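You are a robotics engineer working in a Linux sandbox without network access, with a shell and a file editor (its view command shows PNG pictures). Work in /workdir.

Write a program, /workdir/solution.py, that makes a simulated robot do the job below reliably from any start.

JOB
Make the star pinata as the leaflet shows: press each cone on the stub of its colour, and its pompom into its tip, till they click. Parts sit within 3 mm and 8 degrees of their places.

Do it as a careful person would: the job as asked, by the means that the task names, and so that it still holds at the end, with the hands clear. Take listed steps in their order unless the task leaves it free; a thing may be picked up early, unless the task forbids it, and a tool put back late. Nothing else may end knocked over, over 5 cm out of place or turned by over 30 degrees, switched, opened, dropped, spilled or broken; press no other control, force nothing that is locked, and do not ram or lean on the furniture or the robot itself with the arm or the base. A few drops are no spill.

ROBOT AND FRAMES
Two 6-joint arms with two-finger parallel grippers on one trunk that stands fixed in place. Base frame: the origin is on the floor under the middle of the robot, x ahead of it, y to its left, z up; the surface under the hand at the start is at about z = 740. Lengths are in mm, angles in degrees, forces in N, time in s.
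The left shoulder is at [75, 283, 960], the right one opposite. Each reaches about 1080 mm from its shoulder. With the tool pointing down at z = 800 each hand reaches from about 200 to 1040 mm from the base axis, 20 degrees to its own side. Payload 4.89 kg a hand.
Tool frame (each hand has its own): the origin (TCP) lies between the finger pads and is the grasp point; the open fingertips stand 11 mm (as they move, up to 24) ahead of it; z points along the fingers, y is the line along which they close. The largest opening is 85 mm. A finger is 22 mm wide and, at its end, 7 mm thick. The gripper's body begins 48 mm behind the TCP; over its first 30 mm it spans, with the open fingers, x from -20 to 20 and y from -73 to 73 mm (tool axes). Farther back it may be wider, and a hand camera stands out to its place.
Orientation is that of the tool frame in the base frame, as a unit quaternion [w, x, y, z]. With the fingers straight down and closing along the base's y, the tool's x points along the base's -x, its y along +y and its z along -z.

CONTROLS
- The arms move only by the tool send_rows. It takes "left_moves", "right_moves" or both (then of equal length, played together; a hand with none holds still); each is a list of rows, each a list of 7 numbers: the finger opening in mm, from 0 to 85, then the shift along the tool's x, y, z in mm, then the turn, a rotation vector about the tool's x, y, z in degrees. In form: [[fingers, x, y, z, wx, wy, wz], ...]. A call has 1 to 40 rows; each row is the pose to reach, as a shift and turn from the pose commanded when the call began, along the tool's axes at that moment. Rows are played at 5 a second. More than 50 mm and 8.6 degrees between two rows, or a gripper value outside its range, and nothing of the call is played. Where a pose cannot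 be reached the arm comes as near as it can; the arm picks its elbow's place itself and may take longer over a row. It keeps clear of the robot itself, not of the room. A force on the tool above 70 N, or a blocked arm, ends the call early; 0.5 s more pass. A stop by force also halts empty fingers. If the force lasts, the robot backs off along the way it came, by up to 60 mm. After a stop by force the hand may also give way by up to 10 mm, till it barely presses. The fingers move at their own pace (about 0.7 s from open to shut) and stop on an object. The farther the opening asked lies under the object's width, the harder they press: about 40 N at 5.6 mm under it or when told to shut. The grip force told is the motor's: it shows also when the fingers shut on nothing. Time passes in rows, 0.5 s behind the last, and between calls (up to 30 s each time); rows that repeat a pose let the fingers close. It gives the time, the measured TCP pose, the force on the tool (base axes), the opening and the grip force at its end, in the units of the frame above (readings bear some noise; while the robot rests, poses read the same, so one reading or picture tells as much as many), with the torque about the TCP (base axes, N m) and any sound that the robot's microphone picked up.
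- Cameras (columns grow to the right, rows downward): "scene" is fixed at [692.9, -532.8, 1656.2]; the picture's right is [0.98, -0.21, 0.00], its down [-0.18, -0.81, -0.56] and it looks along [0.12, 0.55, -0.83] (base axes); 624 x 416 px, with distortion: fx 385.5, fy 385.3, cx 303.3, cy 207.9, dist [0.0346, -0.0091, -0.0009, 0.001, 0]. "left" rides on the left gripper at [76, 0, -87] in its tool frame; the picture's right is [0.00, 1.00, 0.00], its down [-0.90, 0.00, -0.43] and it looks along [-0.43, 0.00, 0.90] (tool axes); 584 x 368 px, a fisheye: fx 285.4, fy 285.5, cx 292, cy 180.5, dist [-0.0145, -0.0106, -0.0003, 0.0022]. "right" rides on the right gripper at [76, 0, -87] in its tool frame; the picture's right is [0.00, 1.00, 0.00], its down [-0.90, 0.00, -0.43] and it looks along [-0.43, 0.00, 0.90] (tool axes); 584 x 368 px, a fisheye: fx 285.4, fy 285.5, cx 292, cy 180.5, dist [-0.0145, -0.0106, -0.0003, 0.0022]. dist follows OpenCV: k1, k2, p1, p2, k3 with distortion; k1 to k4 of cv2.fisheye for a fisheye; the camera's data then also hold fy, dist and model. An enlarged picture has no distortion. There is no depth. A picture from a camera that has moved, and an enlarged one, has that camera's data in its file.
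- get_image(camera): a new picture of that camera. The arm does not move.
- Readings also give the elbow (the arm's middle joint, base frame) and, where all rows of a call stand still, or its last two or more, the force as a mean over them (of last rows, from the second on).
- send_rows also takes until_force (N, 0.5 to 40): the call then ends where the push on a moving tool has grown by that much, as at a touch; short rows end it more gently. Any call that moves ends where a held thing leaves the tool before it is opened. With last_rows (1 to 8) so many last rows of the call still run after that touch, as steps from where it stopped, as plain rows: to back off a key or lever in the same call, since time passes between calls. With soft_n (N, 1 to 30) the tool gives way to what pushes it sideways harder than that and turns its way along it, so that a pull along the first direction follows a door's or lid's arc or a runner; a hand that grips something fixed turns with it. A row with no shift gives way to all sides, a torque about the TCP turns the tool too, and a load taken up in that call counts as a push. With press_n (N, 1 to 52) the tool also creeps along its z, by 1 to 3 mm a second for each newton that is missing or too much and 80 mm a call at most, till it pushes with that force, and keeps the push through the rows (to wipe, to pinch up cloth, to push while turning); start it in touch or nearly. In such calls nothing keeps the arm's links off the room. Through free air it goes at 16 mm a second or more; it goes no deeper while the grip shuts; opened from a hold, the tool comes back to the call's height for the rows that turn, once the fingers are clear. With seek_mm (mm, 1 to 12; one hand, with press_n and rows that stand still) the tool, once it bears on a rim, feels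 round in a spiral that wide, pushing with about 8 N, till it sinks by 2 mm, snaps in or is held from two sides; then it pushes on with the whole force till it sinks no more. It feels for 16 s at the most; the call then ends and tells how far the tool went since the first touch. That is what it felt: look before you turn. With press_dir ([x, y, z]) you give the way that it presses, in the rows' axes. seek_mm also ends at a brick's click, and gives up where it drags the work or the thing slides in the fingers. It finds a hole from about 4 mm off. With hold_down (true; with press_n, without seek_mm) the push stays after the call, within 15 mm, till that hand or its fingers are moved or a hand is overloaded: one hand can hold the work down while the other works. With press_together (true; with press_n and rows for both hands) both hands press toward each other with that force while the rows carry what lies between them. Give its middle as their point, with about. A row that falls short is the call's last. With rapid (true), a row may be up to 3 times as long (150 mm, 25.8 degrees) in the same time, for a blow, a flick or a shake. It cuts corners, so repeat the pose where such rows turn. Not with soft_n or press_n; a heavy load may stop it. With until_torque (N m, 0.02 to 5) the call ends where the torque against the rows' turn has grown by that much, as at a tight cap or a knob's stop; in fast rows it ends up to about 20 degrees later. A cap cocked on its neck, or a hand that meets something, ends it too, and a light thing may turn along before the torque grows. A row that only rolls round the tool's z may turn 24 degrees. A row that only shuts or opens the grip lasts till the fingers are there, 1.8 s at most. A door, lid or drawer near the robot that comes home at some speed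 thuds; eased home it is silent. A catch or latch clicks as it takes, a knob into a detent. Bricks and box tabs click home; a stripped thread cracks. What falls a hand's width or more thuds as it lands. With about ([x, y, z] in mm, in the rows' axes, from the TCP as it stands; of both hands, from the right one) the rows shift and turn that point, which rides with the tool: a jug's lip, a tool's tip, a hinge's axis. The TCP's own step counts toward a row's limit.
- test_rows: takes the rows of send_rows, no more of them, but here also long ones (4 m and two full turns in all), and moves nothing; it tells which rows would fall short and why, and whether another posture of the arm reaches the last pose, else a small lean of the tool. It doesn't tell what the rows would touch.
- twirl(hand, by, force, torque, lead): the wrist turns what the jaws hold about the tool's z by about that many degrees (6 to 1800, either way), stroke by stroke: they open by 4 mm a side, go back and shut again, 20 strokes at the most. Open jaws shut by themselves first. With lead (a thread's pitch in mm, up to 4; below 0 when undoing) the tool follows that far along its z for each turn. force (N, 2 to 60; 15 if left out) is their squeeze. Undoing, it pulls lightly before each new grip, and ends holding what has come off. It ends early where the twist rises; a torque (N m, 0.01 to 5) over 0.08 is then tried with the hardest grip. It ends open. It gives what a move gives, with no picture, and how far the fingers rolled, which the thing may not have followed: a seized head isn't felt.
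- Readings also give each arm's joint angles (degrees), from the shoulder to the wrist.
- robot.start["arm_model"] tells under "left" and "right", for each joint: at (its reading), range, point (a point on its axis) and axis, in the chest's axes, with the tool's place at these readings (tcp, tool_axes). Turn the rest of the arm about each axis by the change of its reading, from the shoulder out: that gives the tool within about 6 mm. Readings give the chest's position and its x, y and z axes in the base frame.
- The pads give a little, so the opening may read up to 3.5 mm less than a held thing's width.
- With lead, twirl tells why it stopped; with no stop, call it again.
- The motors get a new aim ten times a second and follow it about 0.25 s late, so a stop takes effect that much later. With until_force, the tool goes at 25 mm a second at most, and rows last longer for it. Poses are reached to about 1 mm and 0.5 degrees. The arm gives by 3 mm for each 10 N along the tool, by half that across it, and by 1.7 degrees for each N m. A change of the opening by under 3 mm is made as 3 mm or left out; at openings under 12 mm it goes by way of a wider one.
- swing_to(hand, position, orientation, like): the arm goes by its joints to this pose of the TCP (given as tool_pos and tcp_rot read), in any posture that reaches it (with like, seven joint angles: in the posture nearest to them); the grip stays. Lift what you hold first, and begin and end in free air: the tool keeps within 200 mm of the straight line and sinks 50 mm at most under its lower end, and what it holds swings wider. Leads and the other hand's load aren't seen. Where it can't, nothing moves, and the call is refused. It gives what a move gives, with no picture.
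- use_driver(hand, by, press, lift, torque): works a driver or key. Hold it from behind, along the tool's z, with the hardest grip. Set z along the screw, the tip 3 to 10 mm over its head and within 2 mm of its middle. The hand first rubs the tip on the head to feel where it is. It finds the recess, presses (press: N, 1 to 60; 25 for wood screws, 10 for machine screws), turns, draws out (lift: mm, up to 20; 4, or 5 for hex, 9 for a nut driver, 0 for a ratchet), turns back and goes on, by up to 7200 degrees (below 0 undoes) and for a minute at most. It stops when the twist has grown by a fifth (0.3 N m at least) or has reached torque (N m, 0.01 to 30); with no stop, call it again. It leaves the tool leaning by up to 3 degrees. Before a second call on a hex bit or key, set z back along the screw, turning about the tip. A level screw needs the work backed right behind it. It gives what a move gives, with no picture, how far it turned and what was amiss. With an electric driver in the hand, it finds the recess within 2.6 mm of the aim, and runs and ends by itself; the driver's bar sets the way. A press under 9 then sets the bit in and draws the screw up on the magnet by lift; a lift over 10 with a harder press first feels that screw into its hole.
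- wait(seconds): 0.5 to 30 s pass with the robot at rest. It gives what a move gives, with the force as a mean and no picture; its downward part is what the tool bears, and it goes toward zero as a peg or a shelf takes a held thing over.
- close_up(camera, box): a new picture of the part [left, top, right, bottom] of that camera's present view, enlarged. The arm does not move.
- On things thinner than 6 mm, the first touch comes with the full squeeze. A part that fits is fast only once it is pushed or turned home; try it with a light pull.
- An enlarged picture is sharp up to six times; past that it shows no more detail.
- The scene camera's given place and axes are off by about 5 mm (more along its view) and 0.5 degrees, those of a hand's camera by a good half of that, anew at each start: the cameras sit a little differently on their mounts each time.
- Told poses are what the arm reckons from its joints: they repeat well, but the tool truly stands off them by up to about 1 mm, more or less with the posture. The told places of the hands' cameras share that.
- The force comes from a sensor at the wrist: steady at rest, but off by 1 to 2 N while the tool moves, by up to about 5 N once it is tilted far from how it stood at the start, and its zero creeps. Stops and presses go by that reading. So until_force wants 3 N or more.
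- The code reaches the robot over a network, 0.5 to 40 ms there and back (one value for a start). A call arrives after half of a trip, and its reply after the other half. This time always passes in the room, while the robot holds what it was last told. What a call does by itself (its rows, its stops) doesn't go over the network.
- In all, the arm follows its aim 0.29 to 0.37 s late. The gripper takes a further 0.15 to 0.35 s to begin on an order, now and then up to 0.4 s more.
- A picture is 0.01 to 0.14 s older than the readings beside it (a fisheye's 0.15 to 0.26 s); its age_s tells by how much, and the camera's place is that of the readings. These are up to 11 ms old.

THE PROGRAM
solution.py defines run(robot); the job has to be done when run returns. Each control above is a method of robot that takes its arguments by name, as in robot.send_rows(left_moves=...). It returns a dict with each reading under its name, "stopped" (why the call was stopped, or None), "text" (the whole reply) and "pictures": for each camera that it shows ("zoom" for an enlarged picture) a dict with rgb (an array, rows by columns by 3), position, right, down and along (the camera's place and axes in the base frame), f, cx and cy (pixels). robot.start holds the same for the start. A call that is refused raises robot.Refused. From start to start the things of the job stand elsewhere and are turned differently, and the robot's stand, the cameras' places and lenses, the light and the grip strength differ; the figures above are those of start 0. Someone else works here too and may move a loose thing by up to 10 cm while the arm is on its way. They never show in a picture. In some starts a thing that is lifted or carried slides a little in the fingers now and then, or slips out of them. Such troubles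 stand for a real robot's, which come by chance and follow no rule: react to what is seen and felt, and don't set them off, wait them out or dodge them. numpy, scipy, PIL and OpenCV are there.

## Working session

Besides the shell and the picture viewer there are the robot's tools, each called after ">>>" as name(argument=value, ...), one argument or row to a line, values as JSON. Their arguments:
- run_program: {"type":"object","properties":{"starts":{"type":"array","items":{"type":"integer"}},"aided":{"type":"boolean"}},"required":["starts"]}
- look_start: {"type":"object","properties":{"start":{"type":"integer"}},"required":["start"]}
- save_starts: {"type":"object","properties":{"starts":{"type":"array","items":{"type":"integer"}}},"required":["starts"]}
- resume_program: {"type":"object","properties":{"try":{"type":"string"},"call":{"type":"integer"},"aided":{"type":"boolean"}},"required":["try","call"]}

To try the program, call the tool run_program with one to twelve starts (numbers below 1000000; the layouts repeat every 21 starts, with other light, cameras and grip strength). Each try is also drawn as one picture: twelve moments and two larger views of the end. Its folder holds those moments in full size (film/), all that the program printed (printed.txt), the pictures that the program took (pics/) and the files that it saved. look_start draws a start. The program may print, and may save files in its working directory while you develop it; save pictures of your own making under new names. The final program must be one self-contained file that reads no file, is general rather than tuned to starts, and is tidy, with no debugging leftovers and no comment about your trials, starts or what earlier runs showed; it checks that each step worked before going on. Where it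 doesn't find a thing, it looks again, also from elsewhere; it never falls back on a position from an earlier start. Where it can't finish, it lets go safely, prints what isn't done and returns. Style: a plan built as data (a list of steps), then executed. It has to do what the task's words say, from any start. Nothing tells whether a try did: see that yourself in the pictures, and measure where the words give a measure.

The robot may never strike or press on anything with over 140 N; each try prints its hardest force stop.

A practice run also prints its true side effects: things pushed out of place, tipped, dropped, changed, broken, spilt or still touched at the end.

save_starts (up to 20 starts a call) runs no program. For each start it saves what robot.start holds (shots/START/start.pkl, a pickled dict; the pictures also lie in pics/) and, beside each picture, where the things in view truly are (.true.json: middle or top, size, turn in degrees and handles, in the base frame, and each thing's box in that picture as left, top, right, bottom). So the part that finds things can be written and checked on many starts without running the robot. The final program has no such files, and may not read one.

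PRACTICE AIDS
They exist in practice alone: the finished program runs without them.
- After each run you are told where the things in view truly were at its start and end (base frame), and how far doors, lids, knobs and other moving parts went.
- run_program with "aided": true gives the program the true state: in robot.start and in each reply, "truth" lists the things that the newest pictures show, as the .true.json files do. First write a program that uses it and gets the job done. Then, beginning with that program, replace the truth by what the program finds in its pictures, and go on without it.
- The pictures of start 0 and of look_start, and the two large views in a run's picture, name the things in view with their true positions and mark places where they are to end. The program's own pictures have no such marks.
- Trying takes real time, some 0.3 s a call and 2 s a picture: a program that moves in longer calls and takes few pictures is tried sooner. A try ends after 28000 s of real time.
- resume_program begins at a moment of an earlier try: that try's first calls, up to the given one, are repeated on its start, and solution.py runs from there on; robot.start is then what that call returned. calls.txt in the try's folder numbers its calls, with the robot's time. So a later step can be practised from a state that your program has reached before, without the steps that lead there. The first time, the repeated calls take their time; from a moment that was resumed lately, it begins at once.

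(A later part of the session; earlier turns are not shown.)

View /workdir/work/end038.png

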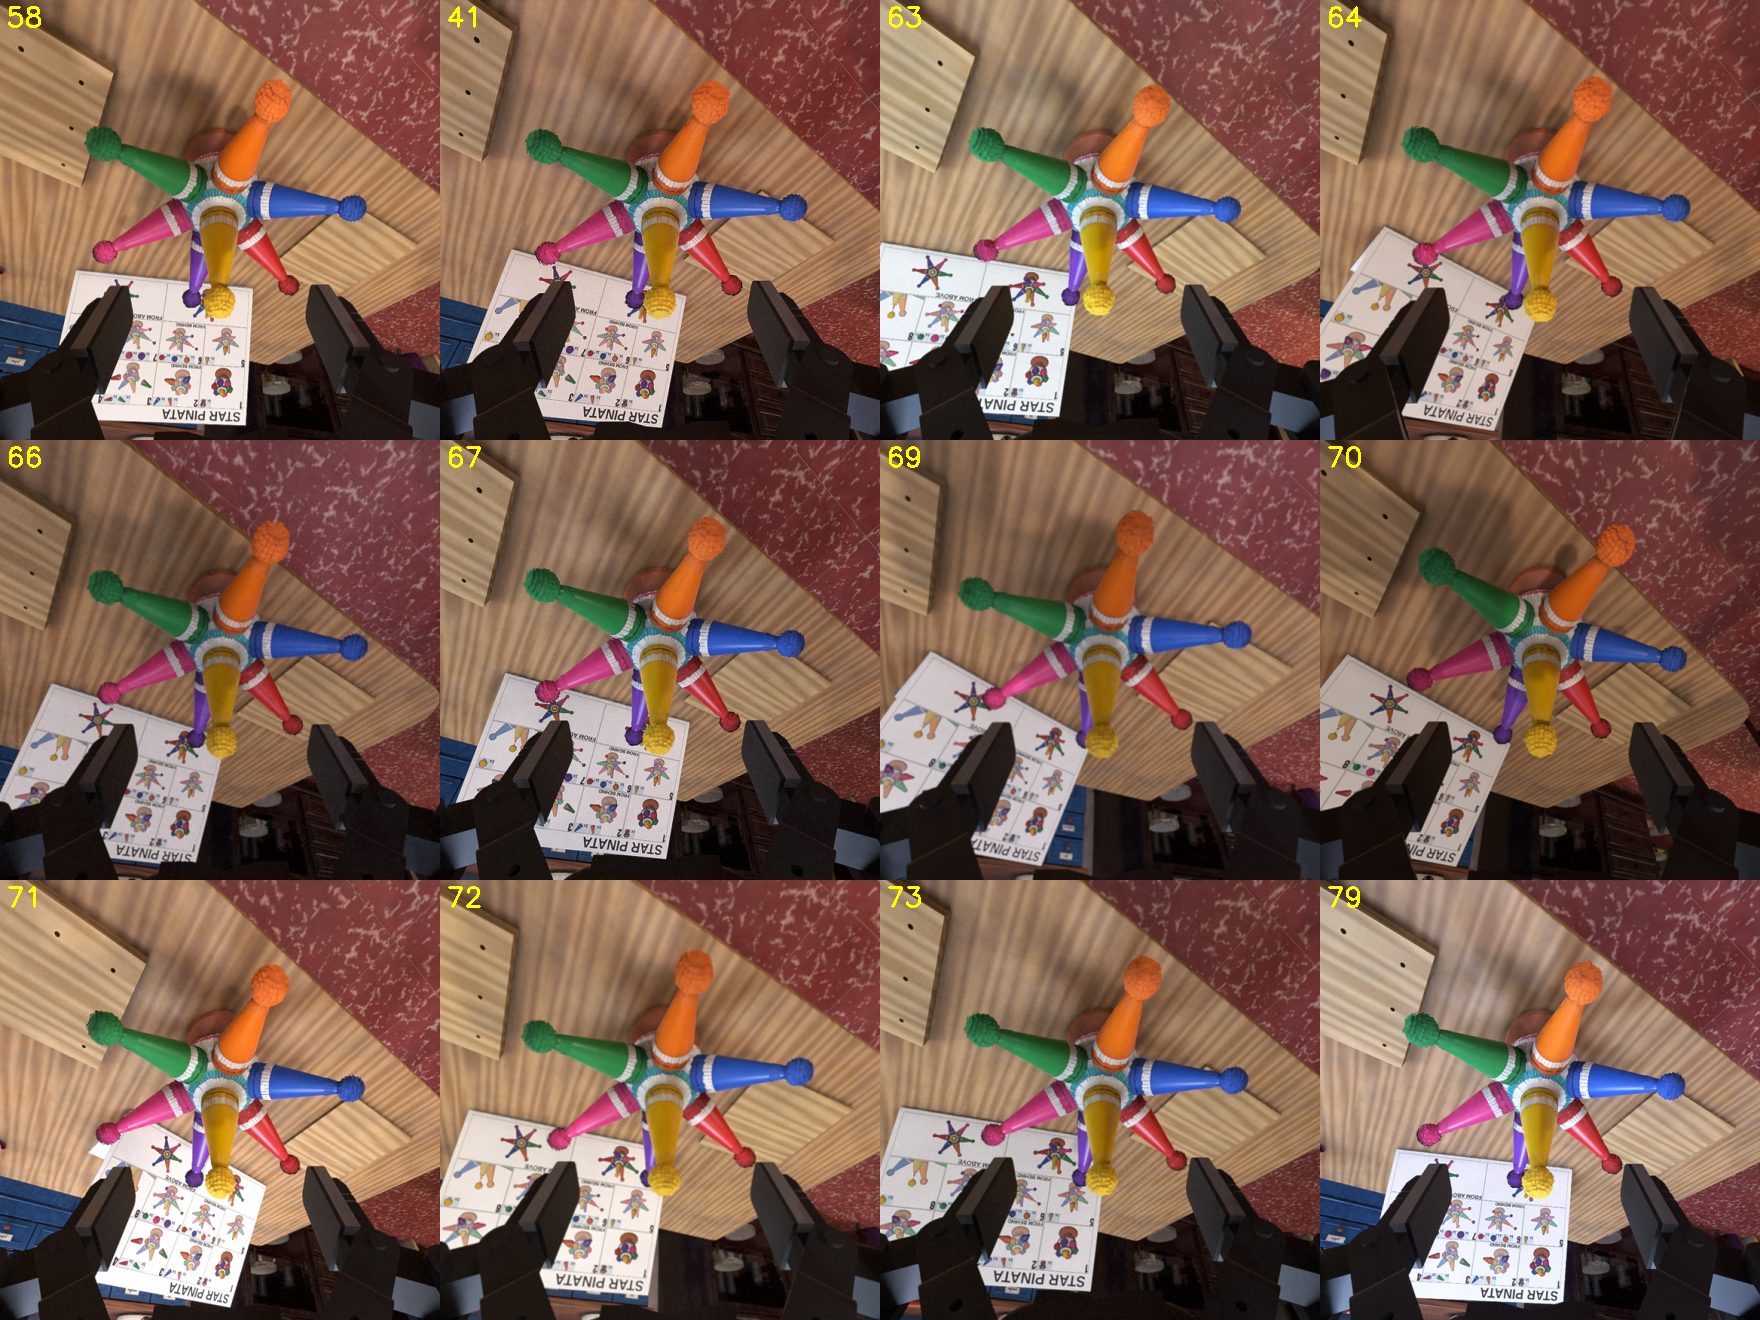

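>>> run_program(
  starts=[105002,210005,315011,420012,525013,630014,735015,840017,945018,21019,42007,63005],
  aided=false,
)

```text
start 105002: the program ran to its end; ended at 1207 s after 582 calls; force stops 0; side effects: none; picture: runs/039_start105002/film.png
truly, at the start (base frame, mm): papered pinata pot middle [795.0, 81.0, 812.0], turned 57.0 degrees; yellow cone middle [833.0, 194.0, 756.0], turned -57.0 degrees; red cone middle [956.0, 498.0, 756.0], turned -30.0 degrees; blue cone middle [772.0, 353.0, 765.0], turned 28.0 degrees; orange cone middle [894.0, 150.0, 756.0], turned -92.0 degrees; green cone middle [687.0, 412.0, 763.0], turned -76.0 degrees; pink cone middle [785.0, 462.0, 767.0], turned -25.0 degrees; purple cone middle [857.0, 360.0, 765.0], turned 106.0 degrees; yellow pompom middle [669.0, -391.0, 750.0], turned 172.0 degrees; red pompom middle [800.0, -195.0, 768.0], turned -90.0 degrees; blue pompom middle [865.0, -195.0, 768.0], turned -90.0 degrees; orange pompom middle [692.0, -226.0, 749.0], turned -118.0 degrees; green pompom middle [754.0, -393.0, 750.0], turned -25.0 degrees; pink pompom middle [818.0, -401.0, 749.0], turned -42.0 degrees; purple pompom middle [909.0, -342.0, 750.0], turned 92.0 degrees; cone board middle [809.0, 355.0, 744.0], turned -88.0 degrees
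truly, at the end (base frame, mm): papered pinata pot middle [752.0, 58.0, 812.0], turned 79.0 degrees; yellow cone middle [752.0, 58.0, 934.0], turned 155.0 degrees; red cone middle [770.0, 150.0, 874.0], turned -117.0 degrees; blue cone middle [681.0, 120.0, 874.0], turned -135.0 degrees; orange cone middle [663.0, 27.0, 874.0], turned -68.0 degrees; green cone middle [734.0, -35.0, 874.0], turned -12.0 degrees; pink cone middle [823.0, -4.0, 874.0], turned 51.0 degrees; purple cone middle [841.0, 89.0, 874.0], turned 110.0 degrees; yellow pompom middle [752.0, 58.0, 987.0], turned -106.0 degrees; red pompom middle [779.0, 197.0, 897.0], turned 46.0 degrees; blue pompom middle [645.0, 151.0, 897.0], turned 32.0 degrees; orange pompom middle [618.0, 12.0, 897.0], turned -39.0 degrees; green pompom middle [725.0, -82.0, 897.0], turned 88.0 degrees; pink pompom middle [859.0, -35.0, 897.0], turned 125.0 degrees; purple pompom middle [886.0, 104.0, 897.0], turned -168.0 degrees
The star pinata is finished.

start 210005: the program ran to its end; ended at 1250 s after 623 calls; force stops 0; side effects: none; picture: runs/039_start210005/film.png
truly, at the start (base frame, mm): papered pinata pot middle [811.0, -17.0, 812.0], turned 175.0 degrees; yellow cone middle [731.0, 129.0, 762.0], turned 29.0 degrees; red cone middle [984.0, 365.0, 756.0], turned -161.0 degrees; blue cone middle [792.0, 278.0, 765.0], turned -166.0 degrees; orange cone middle [694.0, 244.0, 765.0], turned -54.0 degrees; green cone middle [795.0, 157.0, 765.0], turned -47.0 degrees; pink cone middle [765.0, 349.0, 765.0], turned -63.0 degrees; purple cone middle [872.0, 290.0, 765.0], turned -114.0 degrees; yellow pompom middle [678.0, -303.0, 750.0], turned 110.0 degrees; red pompom middle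 [800.0, -295.0, 768.0], turned -90.0 degrees; blue pompom middle [677.0, -372.0, 750.0], turned -119.0 degrees; orange pompom middle [735.0, -295.0, 768.0], turned -90.0 degrees; green pompom middle [886.0, -490.0, 750.0], turned -173.0 degrees; pink pompom middle [726.0, -523.0, 750.0], turned 56.0 degrees; purple pompom middle [798.0, -492.0, 750.0], turned -160.0 degrees; pompom board middle [800.0, -360.0, 751.0], turned -90.0 degrees
truly, at the end (base frame, mm): papered pinata pot middle [751.0, -30.0, 812.0], turned 73.0 degrees; yellow cone middle [751.0, -30.0, 934.0], turned -104.0 degrees; red cone middle [778.0, 60.0, 874.0], turned -88.0 degrees; blue cone middle [687.0, 39.0, 874.0], turned -133.0 degrees; orange cone middle [660.0, -52.0, 874.0], turned -79.0 degrees; green cone middle [724.0, -120.0, 874.0], turned -11.0 degrees; pink cone middle [816.0, -98.0, 874.0], turned 49.0 degrees; purple cone middle [843.0, -8.0, 874.0], turned 106.0 degrees; yellow pompom middle [751.0, -30.0, 987.0], turned -166.0 degrees; red pompom middle [792.0, 106.0, 897.0], turned -23.0 degrees; blue pompom middle [654.0, 73.0, 897.0], turned -32.0 degrees; orange pompom middle [613.0, -63.0, 897.0], turned 97.0 degrees; green pompom middle [711.0, -166.0, 897.0], turned 59.0 degrees; pink pompom middle [849.0, -133.0, 897.0], turned 124.0 degrees; purple pompom middle [889.0, 3.0, 897.0], turned -159.0 degrees
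fit pompom yellow: the yellow pompom lies badly in the fingers
The star pinata is finished.

start 315011: the program ran to its end; ended at 1183 s after 575 calls; force stops 0; side effects: none; picture: runs/039_start315011/film.png
truly, at the start (base frame, mm): papered pinata pot middle [821.0, 149.0, 812.0], turned -132.0 degrees; yellow cone middle [856.0, 326.0, 765.0], turned 174.0 degrees; red cone middle [927.0, 499.0, 765.0], turned -55.0 degrees; blue cone middle [774.0, 400.0, 795.0], turned -90.0 degrees; orange cone middle [1014.0, 248.0, 756.0], turned -169.0 degrees; green cone middle [774.0, 476.0, 795.0], turned -90.0 degrees; pink cone middle [851.0, 425.0, 765.0], turned 129.0 degrees; purple cone middle [932.0, 411.0, 765.0], turned 18.0 degrees; yellow pompom middle [732.0, -306.0, 750.0], turned 105.0 degrees; red pompom middle [930.0, -328.0, 749.0], turned -79.0 degrees; blue pompom middle [720.0, -142.0, 750.0], turned 127.0 degrees; orange pompom middle [716.0, -236.0, 750.0], turned -151.0 degrees; green pompom middle [854.0, -347.0, 749.0], turned -65.0 degrees; pink pompom middle [850.0, -275.0, 768.0], turned -90.0 degrees; purple pompom middle [915.0, -275.0, 768.0], turned -90.0 degrees; cone board middle [850.0, 400.0, 744.0], turned -90.0 degrees
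truly, at the end (base frame, mm): papered pinata pot middle [731.0, 107.0, 812.0], turned 79.0 degrees; yellow cone middle [731.0, 107.0, 934.0], turned -169.0 degrees; red cone middle [748.0, 199.0, 874.0], turned 180.0 degrees; blue cone middle [659.0, 168.0, 874.0], turned 57.0 degrees; orange cone middle [642.0, 75.0, 874.0], turned -78.0 degrees; green cone middle [714.0, 14.0, 874.0], turned -173.0 degrees; pink cone middle [803.0, 45.0, 874.0], turned 54.0 degrees; purple cone middle [820.0, 138.0, 874.0], turned 113.0 degrees; yellow pompom middle [731.0, 107.0, 987.0], turned -84.0 degrees; red pompom middle [757.0, 246.0, 897.0], turned -133.0 degrees; blue pompom middle [623.0, 199.0, 897.0], turned -83.0 degrees; orange pompom middle [597.0, 59.0, 897.0], turned 6.0 degrees; green pompom middle [705.0, -33.0, 897.0], turned 35.0 degrees; pink pompom middle [839.0, 14.0, 897.0], turned -4.0 degrees; purple pompom middle [865.0, 154.0, 897.0], turned -76.0 degrees
The star pinata is finished.

start 420012: the program ran to its end; ended at 836 s after 308 calls; force stops 0; side effects: pinata cone green on the floor; picture: runs/039_start420012/film.png
truly, at the start (base frame, mm): papered pinata pot middle [801.0, 31.0, 812.0], turned -100.0 degrees; yellow cone middle [765.0, 287.0, 762.0], turned -136.0 degrees; red cone middle [905.0, 472.0, 765.0], turned -30.0 degrees; blue cone middle [734.0, 443.0, 765.0], turned 72.0 degrees; orange cone middle [840.0, 351.0, 765.0], turned 70.0 degrees; green cone middle [660.0, 603.0, 756.0], turned -33.0 degrees; pink cone middle [800.0, 493.0, 795.0], turned -80.0 degrees; purple cone middle [830.0, 271.0, 761.0], turned 41.0 degrees; yellow pompom middle [946.0, -129.0, 750.0], turned -152.0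 degrees; red pompom middle [843.0, -341.0, 750.0], turned 70.0 degrees; blue pompom middle [865.0, -145.0, 768.0], turned -90.0 degrees; orange pompom middle [695.0, -156.0, 750.0], turned 63.0 degrees; green pompom middle [667.0, -230.0, 749.0], turned -176.0 degrees; pink pompom middle [909.0, -308.0, 749.0], turned 44.0 degrees; purple pompom middle [654.0, -335.0, 750.0], turned 94.0 degrees
truly, at the end (base frame, mm): papered pinata pot middle [750.0, 31.0, 812.0], turned -80.0 degrees; yellow cone middle [765.0, 287.0, 762.0], turned -136.0 degrees; red cone middle [905.0, 472.0, 765.0], turned -30.0 degrees; blue cone middle [839.0, -1.0, 874.0], turned 74.0 degrees; orange cone middle [821.0, 92.0, 874.0], turned 133.0 degrees; green cone middle [470.0, 237.0, 16.0], turned -159.0 degrees; pink cone middle [800.0, 493.0, 795.0], turned -80.0 degrees; purple cone middle [830.0, 271.0, 761.0], turned 41.0 degrees; yellow pompom middle [946.0, -129.0, 750.0], turned -152.0 degrees; red pompom middle [843.0, -341.0, 750.0], turned 70.0 degrees; blue pompom middle [865.0, -145.0, 768.0], turned -90.0 degrees; orange pompom middle [695.0, -156.0, 750.0], turned 63.0 degrees; green pompom middle [667.0, -230.0, 749.0], turned -176.0 degrees; pink pompom middle [909.0, -308.0, 749.0], turned 44.0 degrees; purple pompom middle [654.0, -335.0, 750.0], turned 94.0 degrees
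fit cone green: the green cone slipped out of the fingers
fit cone green: the green cone is not in sight
fit cone green: the green cone is not in sight
fit cone green: the green cone is not in sight
fit cone green: the green cone is not in sight
fit cone green: the green cone is not in sight
fit cone green: the green cone is not in sight
fit cone green: the green cone is not in sight
Not done: fit cone green, fit cone red, fit cone purple, fit cone pink, fit cone yellow, station pompom, fit pompom orange, fit pompom blue, fit pompom red, fit pompom purple, fit pompom pink, fit pompom green, fit pompom yellow, inspect

start 525013: the program ran to its end; ended at 1210 s after 575 calls; force stops 0; side effects: none; picture: runs/039_start525013/film.png
truly, at the start (base frame, mm): papered pinata pot middle [787.0, 143.0, 812.0], turned 146.0 degrees; yellow cone middle [689.0, 310.0, 765.0], turned 117.0 degrees; red cone middle [922.0, 513.0, 756.0], turned -121.0 degrees; blue cone middle [727.0, 386.0, 765.0], turned -144.0 degrees; orange cone middle [879.0, 366.0, 765.0], turned 67.0 degrees; green cone middle [623.0, 533.0, 756.0], turned -5.0 degrees; pink cone middle [810.0, 516.0, 764.0], turned 174.0 degrees; purple cone middle [818.0, 295.0, 765.0], turned 52.0 degrees; yellow pompom middle [730.0, -332.0, 750.0], turned 43.0 degrees; red pompom middle [800.0, -145.0, 768.0], turned -90.0 degrees; blue pompom middle [884.0, -326.0, 749.0], turned -158.0 degrees; orange pompom middle [832.0, -324.0, 750.0], turned 20.0 degrees; green pompom middle [735.0, -275.0, 768.0], turned -90.0 degrees; pink pompom middle [670.0, -271.0, 749.0], turned -155.0 degrees; purple pompom middle [687.0, -179.0, 751.0], turned 27.0 degrees; cone board middle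 [799.0, 398.0, 744.0], turned -98.0 degrees
truly, at the end (base frame, mm): papered pinata pot middle [745.0, 94.0, 812.0], turned 74.0 degrees; yellow cone middle [745.0, 94.0, 934.0], turned -132.0 degrees; red cone middle [771.0, 185.0, 874.0], turned 161.0 degrees; blue cone middle [679.0, 162.0, 874.0], turned -134.0 degrees; orange cone middle [653.0, 71.0, 874.0], turned -73.0 degrees; green cone middle [719.0, 4.0, 874.0], turned 124.0 degrees; pink cone middle [810.0, 26.0, 874.0], turned 48.0 degrees; purple cone middle [836.0, 117.0, 874.0], turned 103.0 degrees; yellow pompom middle [745.0, 94.0, 987.0], turned -102.0 degrees; red pompom middle [784.0, 231.0, 897.0], turned -33.0 degrees; blue pompom middle [646.0, 196.0, 897.0], turned 66.0 degrees; orange pompom middle [607.0, 60.0, 897.0], turned 52.0 degrees; green pompom middle [706.0, -42.0, 897.0], turned -74.0 degrees; pink pompom middle [843.0, -8.0, 897.0], turned 103.0 degrees; purple pompom middle [883.0, 129.0, 897.0], turned -128.0 degrees
The star pinata is finished.

start 630014: the program ran to its end; ended at 1585 s after 715 calls; force stops 0; side effects: none; picture: runs/039_start630014/film.png
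truly, at the start (base frame, mm): papered pinata pot middle [793.0, 11.0, 812.0], turned 177.0 degrees; yellow cone middle [878.0, 327.0, 765.0], turned 38.0 degrees; red cone middle [708.0, 242.0, 767.0], turned -154.0 degrees; blue cone middle [723.0, 317.0, 765.0], turned -164.0 degrees; orange cone middle [884.0, 428.0, 765.0], turned -85.0 degrees; green cone middle [675.0, 461.0, 763.0], turned -111.0 degrees; pink cone middle [706.0, 388.0, 765.0], turned -110.0 degrees; purple cone middle [876.0, 274.0, 795.0], turned -90.0 degrees; yellow pompom middle [853.0, -388.0, 750.0], turned 158.0 degrees; red pompom middle [800.0, -195.0, 768.0], turned -90.0 degrees; blue pompom middle [677.0, -312.0, 749.0], turned -108.0 degrees; orange pompom middle [684.0, -353.0, 749.0], turned 70.0 degrees; green pompom middle [735.0, -325.0, 768.0], turned -90.0 degrees; pink pompom middle [800.0, -325.0, 768.0], turned -90.0 degrees; purple pompom middle [908.0, -290.0, 749.0], turned -74.0 degrees; pompom board middle [800.0, -260.0, 751.0], turned -90.0 degrees
truly, at the end (base frame, mm): papered pinata pot middle [751.0, 56.0, 812.0], turned 73.0 degrees; yellow cone middle [751.0, 56.0, 934.0], turned -103.0 degrees; red cone middle [778.0, 146.0, 874.0], turned 167.0 degrees; blue cone middle [686.0, 124.0, 874.0], turned -131.0 degrees; orange cone middle [659.0, 34.0, 874.0], turned -73.0 degrees; green cone middle [723.0, -35.0, 874.0], turned -16.0 degrees; pink cone middle [815.0, -13.0, 874.0], turned 51.0 degrees; purple cone middle [842.0, 77.0, 874.0], turned -71.0 degrees; yellow pompom middle [751.0, 56.0, 987.0], turned -153.0 degrees; red pompom middle [792.0, 192.0, 897.0], turned 120.0 degrees; blue pompom middle [653.0, 159.0, 897.0], turned -55.0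 degrees; orange pompom middle [612.0, 23.0, 897.0], turned 42.0 degrees; green pompom middle [710.0, -80.0, 897.0], turned 7.0 degrees; pink pompom middle [848.0, -48.0, 897.0], turned -151.0 degrees; purple pompom middle [889.0, 88.0, 897.0], turned -140.0 degrees
fit cone orange: the orange cone is not in sight
fit cone orange: the fingers did not shut on the pot
fit cone orange: the orange cone is not in sight
fit cone yellow: the yellow cone lies badly in the fingers
The star pinata is finished.

start 735015: the program ran to its end; ended at 1166 s after 591 calls; force stops 0; side effects: none; picture: runs/039_start735015/film.png
truly, at the start (base frame, mm): papered pinata pot middle [854.0, -37.0, 812.0], turned 178.0 degrees; yellow cone middle [700.0, 102.0, 756.0], turned -144.0 degrees; red cone middle [967.0, 382.0, 756.0], turned 158.0 degrees; blue cone middle [624.0, 316.0, 756.0], turned -32.0 degrees; orange cone middle [793.0, 325.0, 765.0], turned -4.0 degrees; green cone middle [777.0, 256.0, 765.0], turned -163.0 degrees; pink cone middle [715.0, 464.0, 756.0], turned -6.0 degrees; purple cone middle [866.0, 183.0, 763.0], turned -133.0 degrees; yellow pompom middle [735.0, -310.0, 768.0], turned -90.0 degrees; red pompom middle [836.0, -448.0, 750.0], turned -53.0 degrees; blue pompom middle [865.0, -245.0, 768.0], turned -90.0 degrees; orange pompom middle [669.0, -280.0, 750.0], turned 125.0 degrees; green pompom middle [734.0, -448.0, 749.0], turned -130.0 degrees; pink pompom middle [671.0, -432.0, 750.0], turned 170.0 degrees; purple pompom middle [916.0, -385.0, 749.0], turned 102.0 degrees; cone board middle [794.0, 297.0, 744.0], turned -87.0 degrees
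truly, at the end (base frame, mm): papered pinata pot middle [753.0, -5.0, 812.0], turned 78.0 degrees; yellow cone middle [753.0, -5.0, 934.0], turned -39.0 degrees; red cone middle [773.0, 87.0, 874.0], turned -54.0 degrees; blue cone middle [683.0, 58.0, 874.0], turned 52.0 degrees; orange cone middle [664.0, -35.0, 874.0], turned -66.0 degrees; green cone middle [734.0, -98.0, 874.0], turned -11.0 degrees; pink cone middle [823.0, -68.0, 874.0], turned 36.0 degrees; purple cone middle [843.0, 24.0, 874.0], turned 117.0 degrees; yellow pompom middle [753.0, -5.0, 987.0], turned 85.0 degrees; red pompom middle [783.0, 133.0, 897.0], turned -119.0 degrees; blue pompom middle [648.0, 89.0, 897.0], turned 25.0 degrees; orange pompom middle [618.0, -49.0, 897.0], turned 8.0 degrees; green pompom middle [724.0, -144.0, 897.0], turned 133.0 degrees; pink pompom middle [859.0, -100.0, 897.0], turned 135.0 degrees; purple pompom middle [888.0, 39.0, 897.0], turned 121.0 degrees
fit pompom green: the green pompom slipped out of the fingers
The star pinata is finished.

start 840017: the program ran to its end; ended at 1274 s after 608 calls; force stops 0; side effects: none; picture: runs/039_start840017/film.png
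truly, at the start (base frame, mm): papered pinata pot middle [898.0, 178.0, 812.0], turned -47.0 degrees; yellow cone middle [760.0, 327.0, 763.0], turned -34.0 degrees; red cone middle [926.0, 526.0, 795.0], turned -90.0 degrees; blue cone middle [896.0, 431.0, 765.0], turned -36.0 degrees; orange cone middle [863.0, 274.0, 756.0], turned -63.0 degrees; green cone middle [760.0, 437.0, 765.0], turned 32.0 degrees; pink cone middle [844.0, 546.0, 765.0], turned -59.0 degrees; purple cone middle [847.0, 424.0, 765.0], turned 11.0 degrees; yellow pompom middle [785.0, -160.0, 768.0], turned -90.0 degrees; red pompom middle [758.0, -285.0, 750.0], turned 171.0 degrees; blue pompom middle [961.0, -162.0, 749.0], turned 58.0 degrees; orange pompom middle [785.0, -95.0, 768.0], turned -90.0 degrees; green pompom middle [902.0, -282.0, 750.0], turned 75.0 degrees; pink pompom middle [732.0, -169.0, 749.0], turned -158.0 degrees; purple pompom middle [738.0, -232.0, 755.0], turned -150.0 degrees; pompom board middle [850.0, -160.0, 751.0], turned -90.0 degrees
truly, at the end (base frame, mm): papered pinata pot middle [742.0, 99.0, 812.0], turned 77.0 degrees; yellow cone middle [742.0, 99.0, 934.0], turned -102.0 degrees; red cone middle [764.0, 191.0, 874.0], turned 5.0 degrees; blue cone middle [673.0, 163.0, 874.0], turned -124.0 degrees; orange cone middle [652.0, 72.0, 874.0], turned 110.0 degrees; green cone middle [720.0, 7.0, 874.0], turned -13.0 degrees; pink cone middle [811.0, 34.0, 874.0], turned 49.0 degrees; purple cone middle [832.0, 126.0, 874.0], turned 111.0 degrees; yellow pompom middle [742.0, 99.0, 987.0], turned -44.0 degrees; red pompom middle [775.0, 237.0, 897.0], turned -122.0 degrees; blue pompom middle [639.0, 196.0, 897.0], turned -135.0 degrees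; orange pompom middle [606.0, 58.0, 897.0], turned -15.0 degrees; green pompom middle [709.0, -39.0, 897.0], turned 85.0 degrees; pink pompom middle [845.0, 2.0, 897.0], turned 127.0 degrees; purple pompom middle [878.0, 140.0, 897.0], turned -162.0 degrees
The star pinata is finished.

start 945018: the program ran to its end; ended at 1209 s after 617 calls; force stops 0; side effects: none; picture: runs/039_start945018/film.png
truly, at the start (base frame, mm): papered pinata pot middle [853.0, 83.0, 812.0], turned -131.0 degrees; yellow cone middle [709.0, 366.0, 765.0], turned 105.0 degrees; red cone middle [778.0, 239.0, 756.0], turned 46.0 degrees; blue cone middle [888.0, 525.0, 761.0], turned 126.0 degrees; orange cone middle [797.0, 362.0, 765.0], turned -51.0 degrees; green cone middle [876.0, 447.0, 765.0], turned -120.0 degrees; pink cone middle [715.0, 275.0, 763.0], turned -154.0 degrees; purple cone middle [808.0, 488.0, 769.0], turned 86.0 degrees; yellow pompom middle [687.0, -156.0, 755.0], turned -168.0 degrees; red pompom middle [800.0, -145.0, 768.0], turned -90.0 degrees; blue pompom middle [917.0, -229.0, 749.0], turned -113.0 degrees; orange pompom middle [684.0, -300.0, 750.0], turned 60.0 degrees; green pompom middle [753.0, -326.0, 755.0], turned -76.0 degrees; pink pompom middle [800.0, -333.0, 750.0], turned 138.0 degrees; purple pompom middle [865.0, -275.0, 768.0], turned -90.0 degrees; cone board middle [801.0, 394.0, 744.0], turned -91.0 degrees
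truly, at the end (base frame, mm): papered pinata pot middle [747.0, 102.0, 812.0], turned 79.0 degrees; yellow cone middle [747.0, 102.0, 934.0], turned -96.0 degrees; red cone middle [764.0, 195.0, 874.0], turned -16.0 degrees; blue cone middle [675.0, 164.0, 874.0], turned -132.0 degrees; orange cone middle [658.0, 71.0, 874.0], turned -69.0 degrees; green cone middle [729.0, 10.0, 874.0], turned -10.0 degrees; pink cone middle [818.0, 41.0, 874.0], turned 31.0 degrees; purple cone middle [836.0, 133.0, 874.0], turned 107.0 degrees; yellow pompom middle [747.0, 102.0, 987.0], turned -1.0 degrees; red pompom middle [773.0, 242.0, 897.0], turned -17.0 degrees; blue pompom middle [639.0, 195.0, 897.0], turned 22.0 degrees; orange pompom middle [613.0, 56.0, 897.0], turned 14.0 degrees; green pompom middle [720.0, -37.0, 897.0], turned 62.0 degrees; pink pompom middle [854.0, 10.0, 897.0], turned 144.0 degrees; purple pompom middle [881.0, 149.0, 897.0], turned 16.0 degrees
fit pompom yellow: the yellow pompom slipped out of the fingers
The star pinata is finished.

start 21019: the program ran to its end; ended at 1407 s after 738 calls; force stops 0; side effects: none; picture: runs/039_start21019/film.png
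truly, at the start (base frame, mm): papered pinata pot middle [856.0, 57.0, 812.0], turned 0.0 degrees; yellow cone middle [701.0, 195.0, 756.0], turned -118.0 degrees; red cone middle [729.0, 310.0, 763.0], turned -89.0 degrees; blue cone middle [808.0, 302.0, 765.0], turned -18.0 degrees; orange cone middle [893.0, 201.0, 766.0], turned -160.0 degrees; green cone middle [783.0, 394.0, 795.0], turned -94.0 degrees; pink cone middle [902.0, 509.0, 756.0], turned -39.0 degrees; purple cone middle [925.0, 297.0, 765.0], turned -64.0 degrees; yellow pompom middle [966.0, -363.0, 749.0], turned 102.0 degrees; red pompom middle [715.0, -250.0, 750.0], turned -4.0 degrees; blue pompom middle [915.0, -245.0, 768.0], turned -90.0 degrees; orange pompom middle [785.0, -245.0, 768.0], turned -90.0 degrees; green pompom middle [750.0, -425.0, 750.0], turned 105.0 degrees; pink pompom middle [902.0, -424.0, 749.0], turned 127.0 degrees; purple pompom middle [814.0, -425.0, 753.0], turned 103.0 degrees
truly, at the end (base frame, mm): papered pinata pot middle [752.0, 17.0, 812.0], turned 79.0 degrees; yellow cone middle [752.0, 17.0, 934.0], turned 6.0 degrees; red cone middle [770.0, 110.0, 874.0], turned 162.0 degrees; blue cone middle [681.0, 78.0, 874.0], turned -126.0 degrees; orange cone middle [663.0, -14.0, 874.0], turned -65.0 degrees; green cone middle [735.0, -76.0, 874.0], turned -53.0 degrees; pink cone middle [824.0, -44.0, 874.0], turned -58.0 degrees; purple cone middle [841.0, 48.0, 874.0], turned 114.0 degrees; yellow pompom middle [752.0, 17.0, 987.0], turned -169.0 degrees; red pompom middle [778.0, 157.0, 897.0], turned -109.0 degrees; blue pompom middle [645.0, 109.0, 897.0], turned 98.0 degrees; orange pompom middle [618.0, -30.0, 897.0], turned 87.0 degrees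; green pompom middle [726.0, -122.0, 897.0], turned 90.0 degrees; pink pompom middle [860.0, -75.0, 897.0], turned 149.0 degrees; purple pompom middle [886.0, 64.0, 897.0], turned -160.0 degrees
fit cone green: the green cone is not seen before its joint
fit cone pink: the pink cone slipped out of the fingers
fit pompom purple: the purple pompom lies badly in the fingers
The star pinata is finished.

start 42007: the program ran to its end; ended at 1222 s after 591 calls; force stops 0; side effects: none; picture: runs/039_start42007/film.png
truly, at the start (base frame, mm): papered pinata pot middle [851.0, 112.0, 812.0], turned 164.0 degrees; yellow cone middle [726.0, 367.0, 795.0], turned -88.0 degrees; red cone middle [842.0, 436.0, 765.0], turned 37.0 degrees; blue cone middle [813.0, 524.0, 765.0], turned 149.0 degrees; orange cone middle [802.0, 370.0, 795.0], turned -88.0 degrees; green cone middle [681.0, 448.0, 763.0], turned 88.0 degrees; pink cone middle [891.0, 518.0, 765.0], turned 91.0 degrees; purple cone middle [883.0, 360.0, 765.0], turned 167.0 degrees; yellow pompom middle [676.0, -166.0, 750.0], turned 115.0 degrees; red pompom middle [800.0, -95.0, 768.0], turned -90.0 degrees; blue pompom middle [865.0, -95.0, 768.0], turned -90.0 degrees; orange pompom middle [878.0, -290.0, 750.0], turned -178.0 degrees; green pompom middle [735.0, -225.0, 768.0], turned -90.0 degrees; pink pompom middle [810.0, -282.0, 750.0], turned 109.0 degrees; purple pompom middle [712.0, -298.0, 749.0], turned -50.0 degrees; pompom board middle [800.0, -160.0, 751.0], turned -90.0 degrees
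truly, at the end (base frame, mm): papered pinata pot middle [707.0, 134.0, 812.0], turned 75.0 degrees; yellow cone middle [707.0, 134.0, 934.0], turned 86.0 degrees; red cone middle [731.0, 225.0, 874.0], turned 167.0 degrees; blue cone middle [640.0, 200.0, 874.0], turned -123.0 degrees; orange cone middle [616.0, 109.0, 874.0], turned 122.0 degrees; green cone middle [683.0, 43.0, 874.0], turned -12.0 degrees; pink cone middle [774.0, 68.0, 874.0], turned 48.0 degrees; purple cone middle [798.0, 159.0, 874.0], turned 109.0 degrees; yellow pompom middle [707.0, 134.0, 987.0], turned -108.0 degrees; red pompom middle [743.0, 271.0, 897.0], turned 141.0 degrees; blue pompom middle [606.0, 234.0, 897.0], turned 168.0 degrees; orange pompom middle [570.0, 96.0, 897.0], turned 19.0 degrees; green pompom middle [671.0, -3.0, 897.0], turned -71.0 degrees; pink pompom middle [808.0, 34.0, 897.0], turned 126.0 degrees; purple pompom middle [844.0, 171.0, 897.0], turned -175.0 degrees
fit cone pink: the pink cone slipped out of the fingers
The star pinata is finished.

start 63005: the program ran to its end; ended at 1360 s after 666 calls; force stops 0; side effects: none; picture: runs/039_start63005/film.png
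truly, at the start (base frame, mm): papered pinata pot middle [811.0, -17.0, 812.0], turned 175.0 degrees; yellow cone middle [731.0, 129.0, 762.0], turned 29.0 degrees; red cone middle [984.0, 365.0, 756.0], turned -161.0 degrees; blue cone middle [792.0, 278.0, 765.0], turned -166.0 degrees; orange cone middle [694.0, 244.0, 765.0], turned -54.0 degrees; green cone middle [795.0, 157.0, 765.0], turned -47.0 degrees; pink cone middle [765.0, 349.0, 765.0], turned -63.0 degrees; purple cone middle [872.0, 290.0, 765.0], turned -114.0 degrees; yellow pompom middle [678.0, -303.0, 750.0], turned 110.0 degrees; red pompom middle [800.0, -295.0, 768.0], turned -90.0 degrees; blue pompom middle [677.0, -372.0, 750.0], turned -119.0 degrees; orange pompom middle [735.0, -295.0, 768.0], turned -90.0 degrees; green pompom middle [886.0, -490.0, 750.0], turned -173.0 degrees; pink pompom middle [726.0, -523.0, 750.0], turned 56.0 degrees; purple pompom middle [798.0, -492.0, 750.0], turned -160.0 degrees; cone board middle [800.0, 263.0, 744.0], turned -89.0 degrees
truly, at the end (base frame, mm): papered pinata pot middle [751.0, -36.0, 812.0], turned 77.0 degrees; yellow cone middle [751.0, -36.0, 934.0], turned -105.0 degrees; red cone middle [773.0, 55.0, 874.0], turned -83.0 degrees; blue cone middle [682.0, 28.0, 874.0], turned -126.0 degrees; orange cone middle [661.0, -63.0, 874.0], turned -71.0 degrees; green cone middle [729.0, -128.0, 874.0], turned -9.0 degrees; pink cone middle [819.0, -101.0, 874.0], turned 50.0 degrees; purple cone middle [841.0, -9.0, 874.0], turned 109.0 degrees; yellow pompom middle [751.0, -36.0, 987.0], turned -106.0 degrees; red pompom middle [784.0, 102.0, 897.0], turned -36.0 degrees; blue pompom middle [648.0, 61.0, 897.0], turned 25.0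 degrees; orange pompom middle [615.0, -77.0, 897.0], turned 100.0 degrees; green pompom middle [718.0, -175.0, 897.0], turned 51.0 degrees; pink pompom middle [854.0, -134.0, 897.0], turned 131.0 degrees; purple pompom middle [887.0, 4.0, 897.0], turned 127.0 degrees
fit pompom purple: the purple pompom slipped out of the fingers
fit pompom purple: the purple pompom lies badly in the fingers
fit pompom green: the green pompom lies badly in the fingers
The star pinata is finished.
```

```bash
cd /workdir; md5sum solution.py work/final_038.py; sed -n 95,150p runs/039_start420012/calls.txt | tr '\n' ';'; echo; ls runs/039_start420012/pics | grep png | tr '\n' ' ' | cut -c1-1500; cat work/drops.py | head -40; cat work/t60.py | head -50
```

```text
10a4036284182d641f54503e719dad35  solution.py
10a4036284182d641f54503e719dad35  work/final_038.py
95 206.9 s close_up;96 213.5 s send_rows;97 215.4 s send_rows;98 216.6 s send_rows;99 217.7 s send_rows;100 218.8 s send_rows;101 220.1 s send_rows;102 221.2 s send_rows;103 222.9 s send_rows;104 224.8 s send_rows;105 224.8 s close_up;106 229.0 s send_rows;107 235.1 s send_rows;108 235.1 s close_up;109 237.9 s send_rows;110 239.6 s send_rows;111 244.3 s send_rows;112 244.3 s close_up;113 246.2 s send_rows;114 247.3 s send_rows;115 251.0 s send_rows;116 254.2 s send_rows;117 254.2 s close_up;118 257.2 s send_rows;119 257.2 s close_up;120 258.6 s send_rows;121 261.3 s send_rows;122 262.8 s send_rows;123 264.9 s send_rows;124 268.5 s send_rows;125 269.6 s send_rows;126 272.5 s send_rows;127 275.8 s send_rows;128 275.8 s close_up;129 278.8 s send_rows;130 278.8 s close_up;131 282.2 s send_rows;132 282.2 s close_up;133 285.2 s send_rows;134 285.2 s close_up;135 292.4 s send_rows;136 292.4 s close_up;137 294.9 s send_rows;138 294.9 s close_up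;139 297.1 s send_rows;140 299.6 s send_rows;141 299.6 s close_up;142 302.2 s send_rows;143 302.2 s close_up;144 312.6 s send_rows;145 316.4 s send_rows;146 316.4 s close_up;147 320.8 s send_rows;148 320.8 s close_up;149 324.5 s send_rows;150 324.5 s close_up;
000_left.png 000_right.png 000_scene.png 004_zoom.png 006_zoom.png 009_zoom.png 011_zoom.png 014_zoom.png 016_zoom.png 019_zoom.png 021_zoom.png 025_zoom.png 028_zoom.png 030_zoom.png 033_zoom.png 036_zoom.png 041_zoom.png 044_zoom.png 046_zoom.png 053_zoom.png 057_zoom.png 068_zoom.png 069_zoom.png 072_zoom.png 073_zoom.png 085_zoom.png 089_zoom.png 094_zoom.png 100_zoom.png 104_zoom.png 114_zoom.png 115_zoom.png 118_zoom.png 119_zoom.png 131_zoom.png 134_zoom.png 139_zoom.png 145_zoom.png 147_zoom.png 157_zoom.png 159_zoom.png 162_zoom.png 164_zoom.png 166_zoom.png 168_zoom.png 172_zoom.png 174_zoom.png 178_zoom.png 180_zoom.png 182_zoom.png 184_zoom.png 187_zoom.png 189_zoom.png 191_zoom.png 193_zoom.png 195_zoom.png 198_zoom.png 201_zoom.png 203_zoom.png 207_zoom.png 209_zoom.png 211_zoom.png 213_zoom.png 216_zoom.png 218_zoom.png 220_zoom.png 222_zoom.png 224_zoom.png 226_zoom.png 230_zoom.png 232_zoom.png 235_zoom.png 237_zoom.png 240_zoom.png 242_zoom.png 245_zoom.png 247_zoom.png 249_zoom.png 251_zoom.png 253_zoom.png 255_zoom.png 258_zoom.png 260_zoom.png 264_zoom.png 266_zoom.png 268_zoom.png 270_zoom.png 273_zoom.png 275_zoom.png 277_zoom.png 279_zoom.png 281_zoom.png 283_zoom.png 286_zoom.png 288_zoom.png 292_zoom.png 294_zoom.png 296_zoom.png 298_zoom.png 301_zoom.png 303_zoom.png 305_zoom.png 307_zoom.png 309_zoom.png 311_zoom.png 314_zoom.png 316_zoom.png 320_zoom.png 322_zoom.png 324_zoom.png 326_zoom.png 329_zoom.png 331_zoom.png 333_zoom.png 335_zoom.png 337
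import re,sys,glob
import numpy as np
for f in sorted(glob.glob('runs/03[0-9]_start*/log.txt')):
    L=open(f).read().split('\n')
    for i,l in enumerate(L):
        if 'left the tool' in l or 'slipped out' in l and not any('left the tool' in x for x in L[i-4:i]):
            t=next((x for x in L[i::-1] if re.match(r'\s*take \(',x)),None)
            if not t: continue
            m=re.match(r'\s*take \((\w+), (\w+)\)',t)
            j=max(k for k in range(i) if L[k]==t)
            src=next(x for x in L[j::-1] if '= locate ' in x and f'{m[2]} {m[1]}' in x)
            after=next((x for x in L[i:i+80] if re.match(rf'\s*{m[2]} {m[1]} mid',x)),'??')
            print(f.split('/')[1],m[1],m[2],'from',re.search(r'mid (\[.*?\])',src)[1],'\n    ',l.strip()[:200],'\n    ->',after.strip()[:150])
exec(open('/workdir/work/replay.py').read())
old={}; exec(open('/workdir/work/final_035.py').read(),old)
def stats(W,h,route):
    n=0; hz=0; low=1e9
    for a,b in zip([h.pose]+route,route):
        at,c=h.arm.path(a,b,42.,7.5)
        for t in eased(c):
            P=at(t); m=middle_of(h.load[0],P.times(h.load[1])); hz+=0.5*W.peril(m-15*UP); n+=1
    return n,hz
T=[]
for d in sorted(glob.glob(f'/workdir/runs/{sys.argv[1]}_start*')):
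    R=Run(os.path.basename(d)); notes={n:w for k,n,w in R.notes if k=='world'}
    for n in sorted(notes):
        for side in ('left','right'):
            if n-1 in notes and n-2 in notes and notes[n]['loads'][side] and notes[n-1]['loads'][side] and not notes[n-2]['loads'][side] and n in R.rep and side+'_moves' in R.rep[n][1]:
                k=n
                while k+1 in notes and k+1 in R.rep and side+'_moves' in R.rep[k+1][1] and not R.rep[k+1][1].get('until_force'): k+=1
                if any(R.rep[j][2]['stopped'] for j in range(n,k+1)): continue
                m=offline(R,n-1); w=notes[n]; W=m.world; W.pot,W.fitted,W.loose=w['pot'],w['fitted'],w['loose']; W.table=R.states[-1]['world']['table']
                h=m.rig.hands[side]; h.load=w['loads'][side]; h.way_back=[]
                goal,_=R.hand(side,k)
                t0=time.process_time(); r0=old['find_route'](h,goal,h.gap,W.solids(hands=[m.rig.other(h)]),15.); t1=time.process_time()
                r1=find_route(W,h,goal,h.gap,15.); t2=time.process_time()
                if r0 and r1:
                    a,b=stats(W,h,r0),stats(W,h,r1); T.append([*a,*b,t1-t0,t2-t1])
                    if a[1]>1 or abs(a[1]-b[1])>.3 or t2-t1>1: print(os.path.basename(d),n,h.load[0],h.pose.p.round(),'inland %.0f'%W.inland(h.pose.p),'old %d %.2f new %d %.2f'%(*a,*b),[p.p.round() for p in r1],'%.1fs'%(t2-t1),flush=True)
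                elif bool(r0)!=bool(r1): print(d,n,'DIFFER',bool(r0),bool(r1))
T=np.array(T); print(len(T),T.mean(0).round(2))
```

View /workdir/runs/039_start420012/film.png

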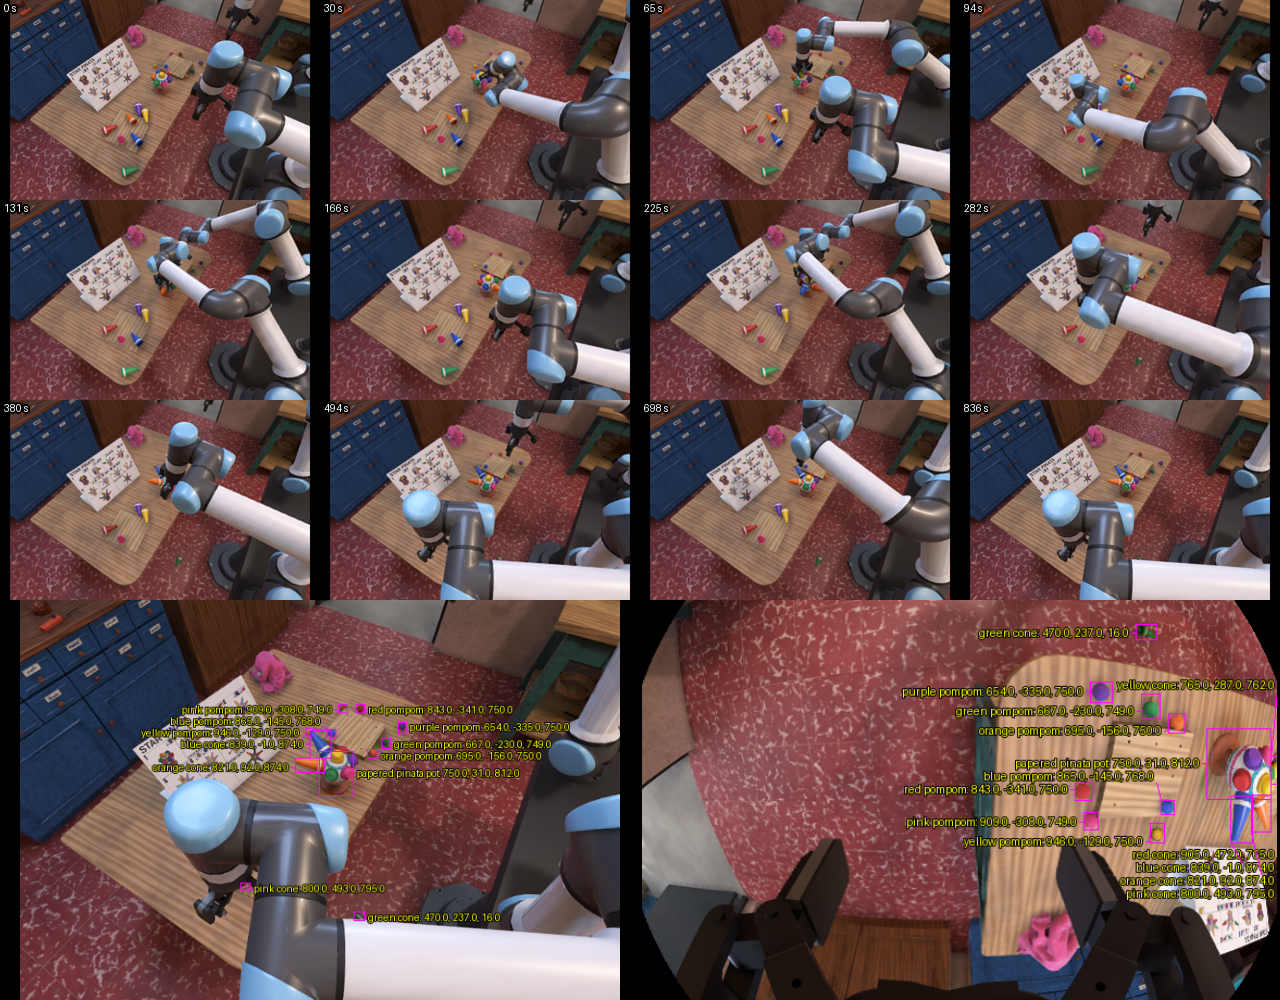

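```bash
cd /workdir && cat build.sh && ./build.sh dev
```

```text
#!/bin/bash
# build.sh            -> final solution.py
# build.sh dev [state.pkl|-] [steps python list] [attempts] -> with logging / resume
cd /workdir; cat src/*.py > solution.py
if [ "$1" = dev ]; then
  cat work/dev_tail.py >> solution.py
  if [ -n "$2" ] && [ "$2" != - ]; then python -c "
import sys,base64,zlib,pickle
b=open('$2','rb').read(); print('RESUME = %r'%base64.b64encode(zlib.compress(b))); print('resume at call',pickle.loads(b)['n'],file=sys.stderr)" >> solution.py; fi
  [ -n "$3" ] && [ "$3" != - ] && echo "STEPS = $3" >> solution.py
  [ -n "$4" ] && echo "ATTEMPTS = $4" >> solution.py
fi
python -m pyflakes solution.py 2>/dev/null; python -c "compile(open('/workdir/solution.py').read(),'s','exec')"; wc -l solution.py
2379 solution.py
```

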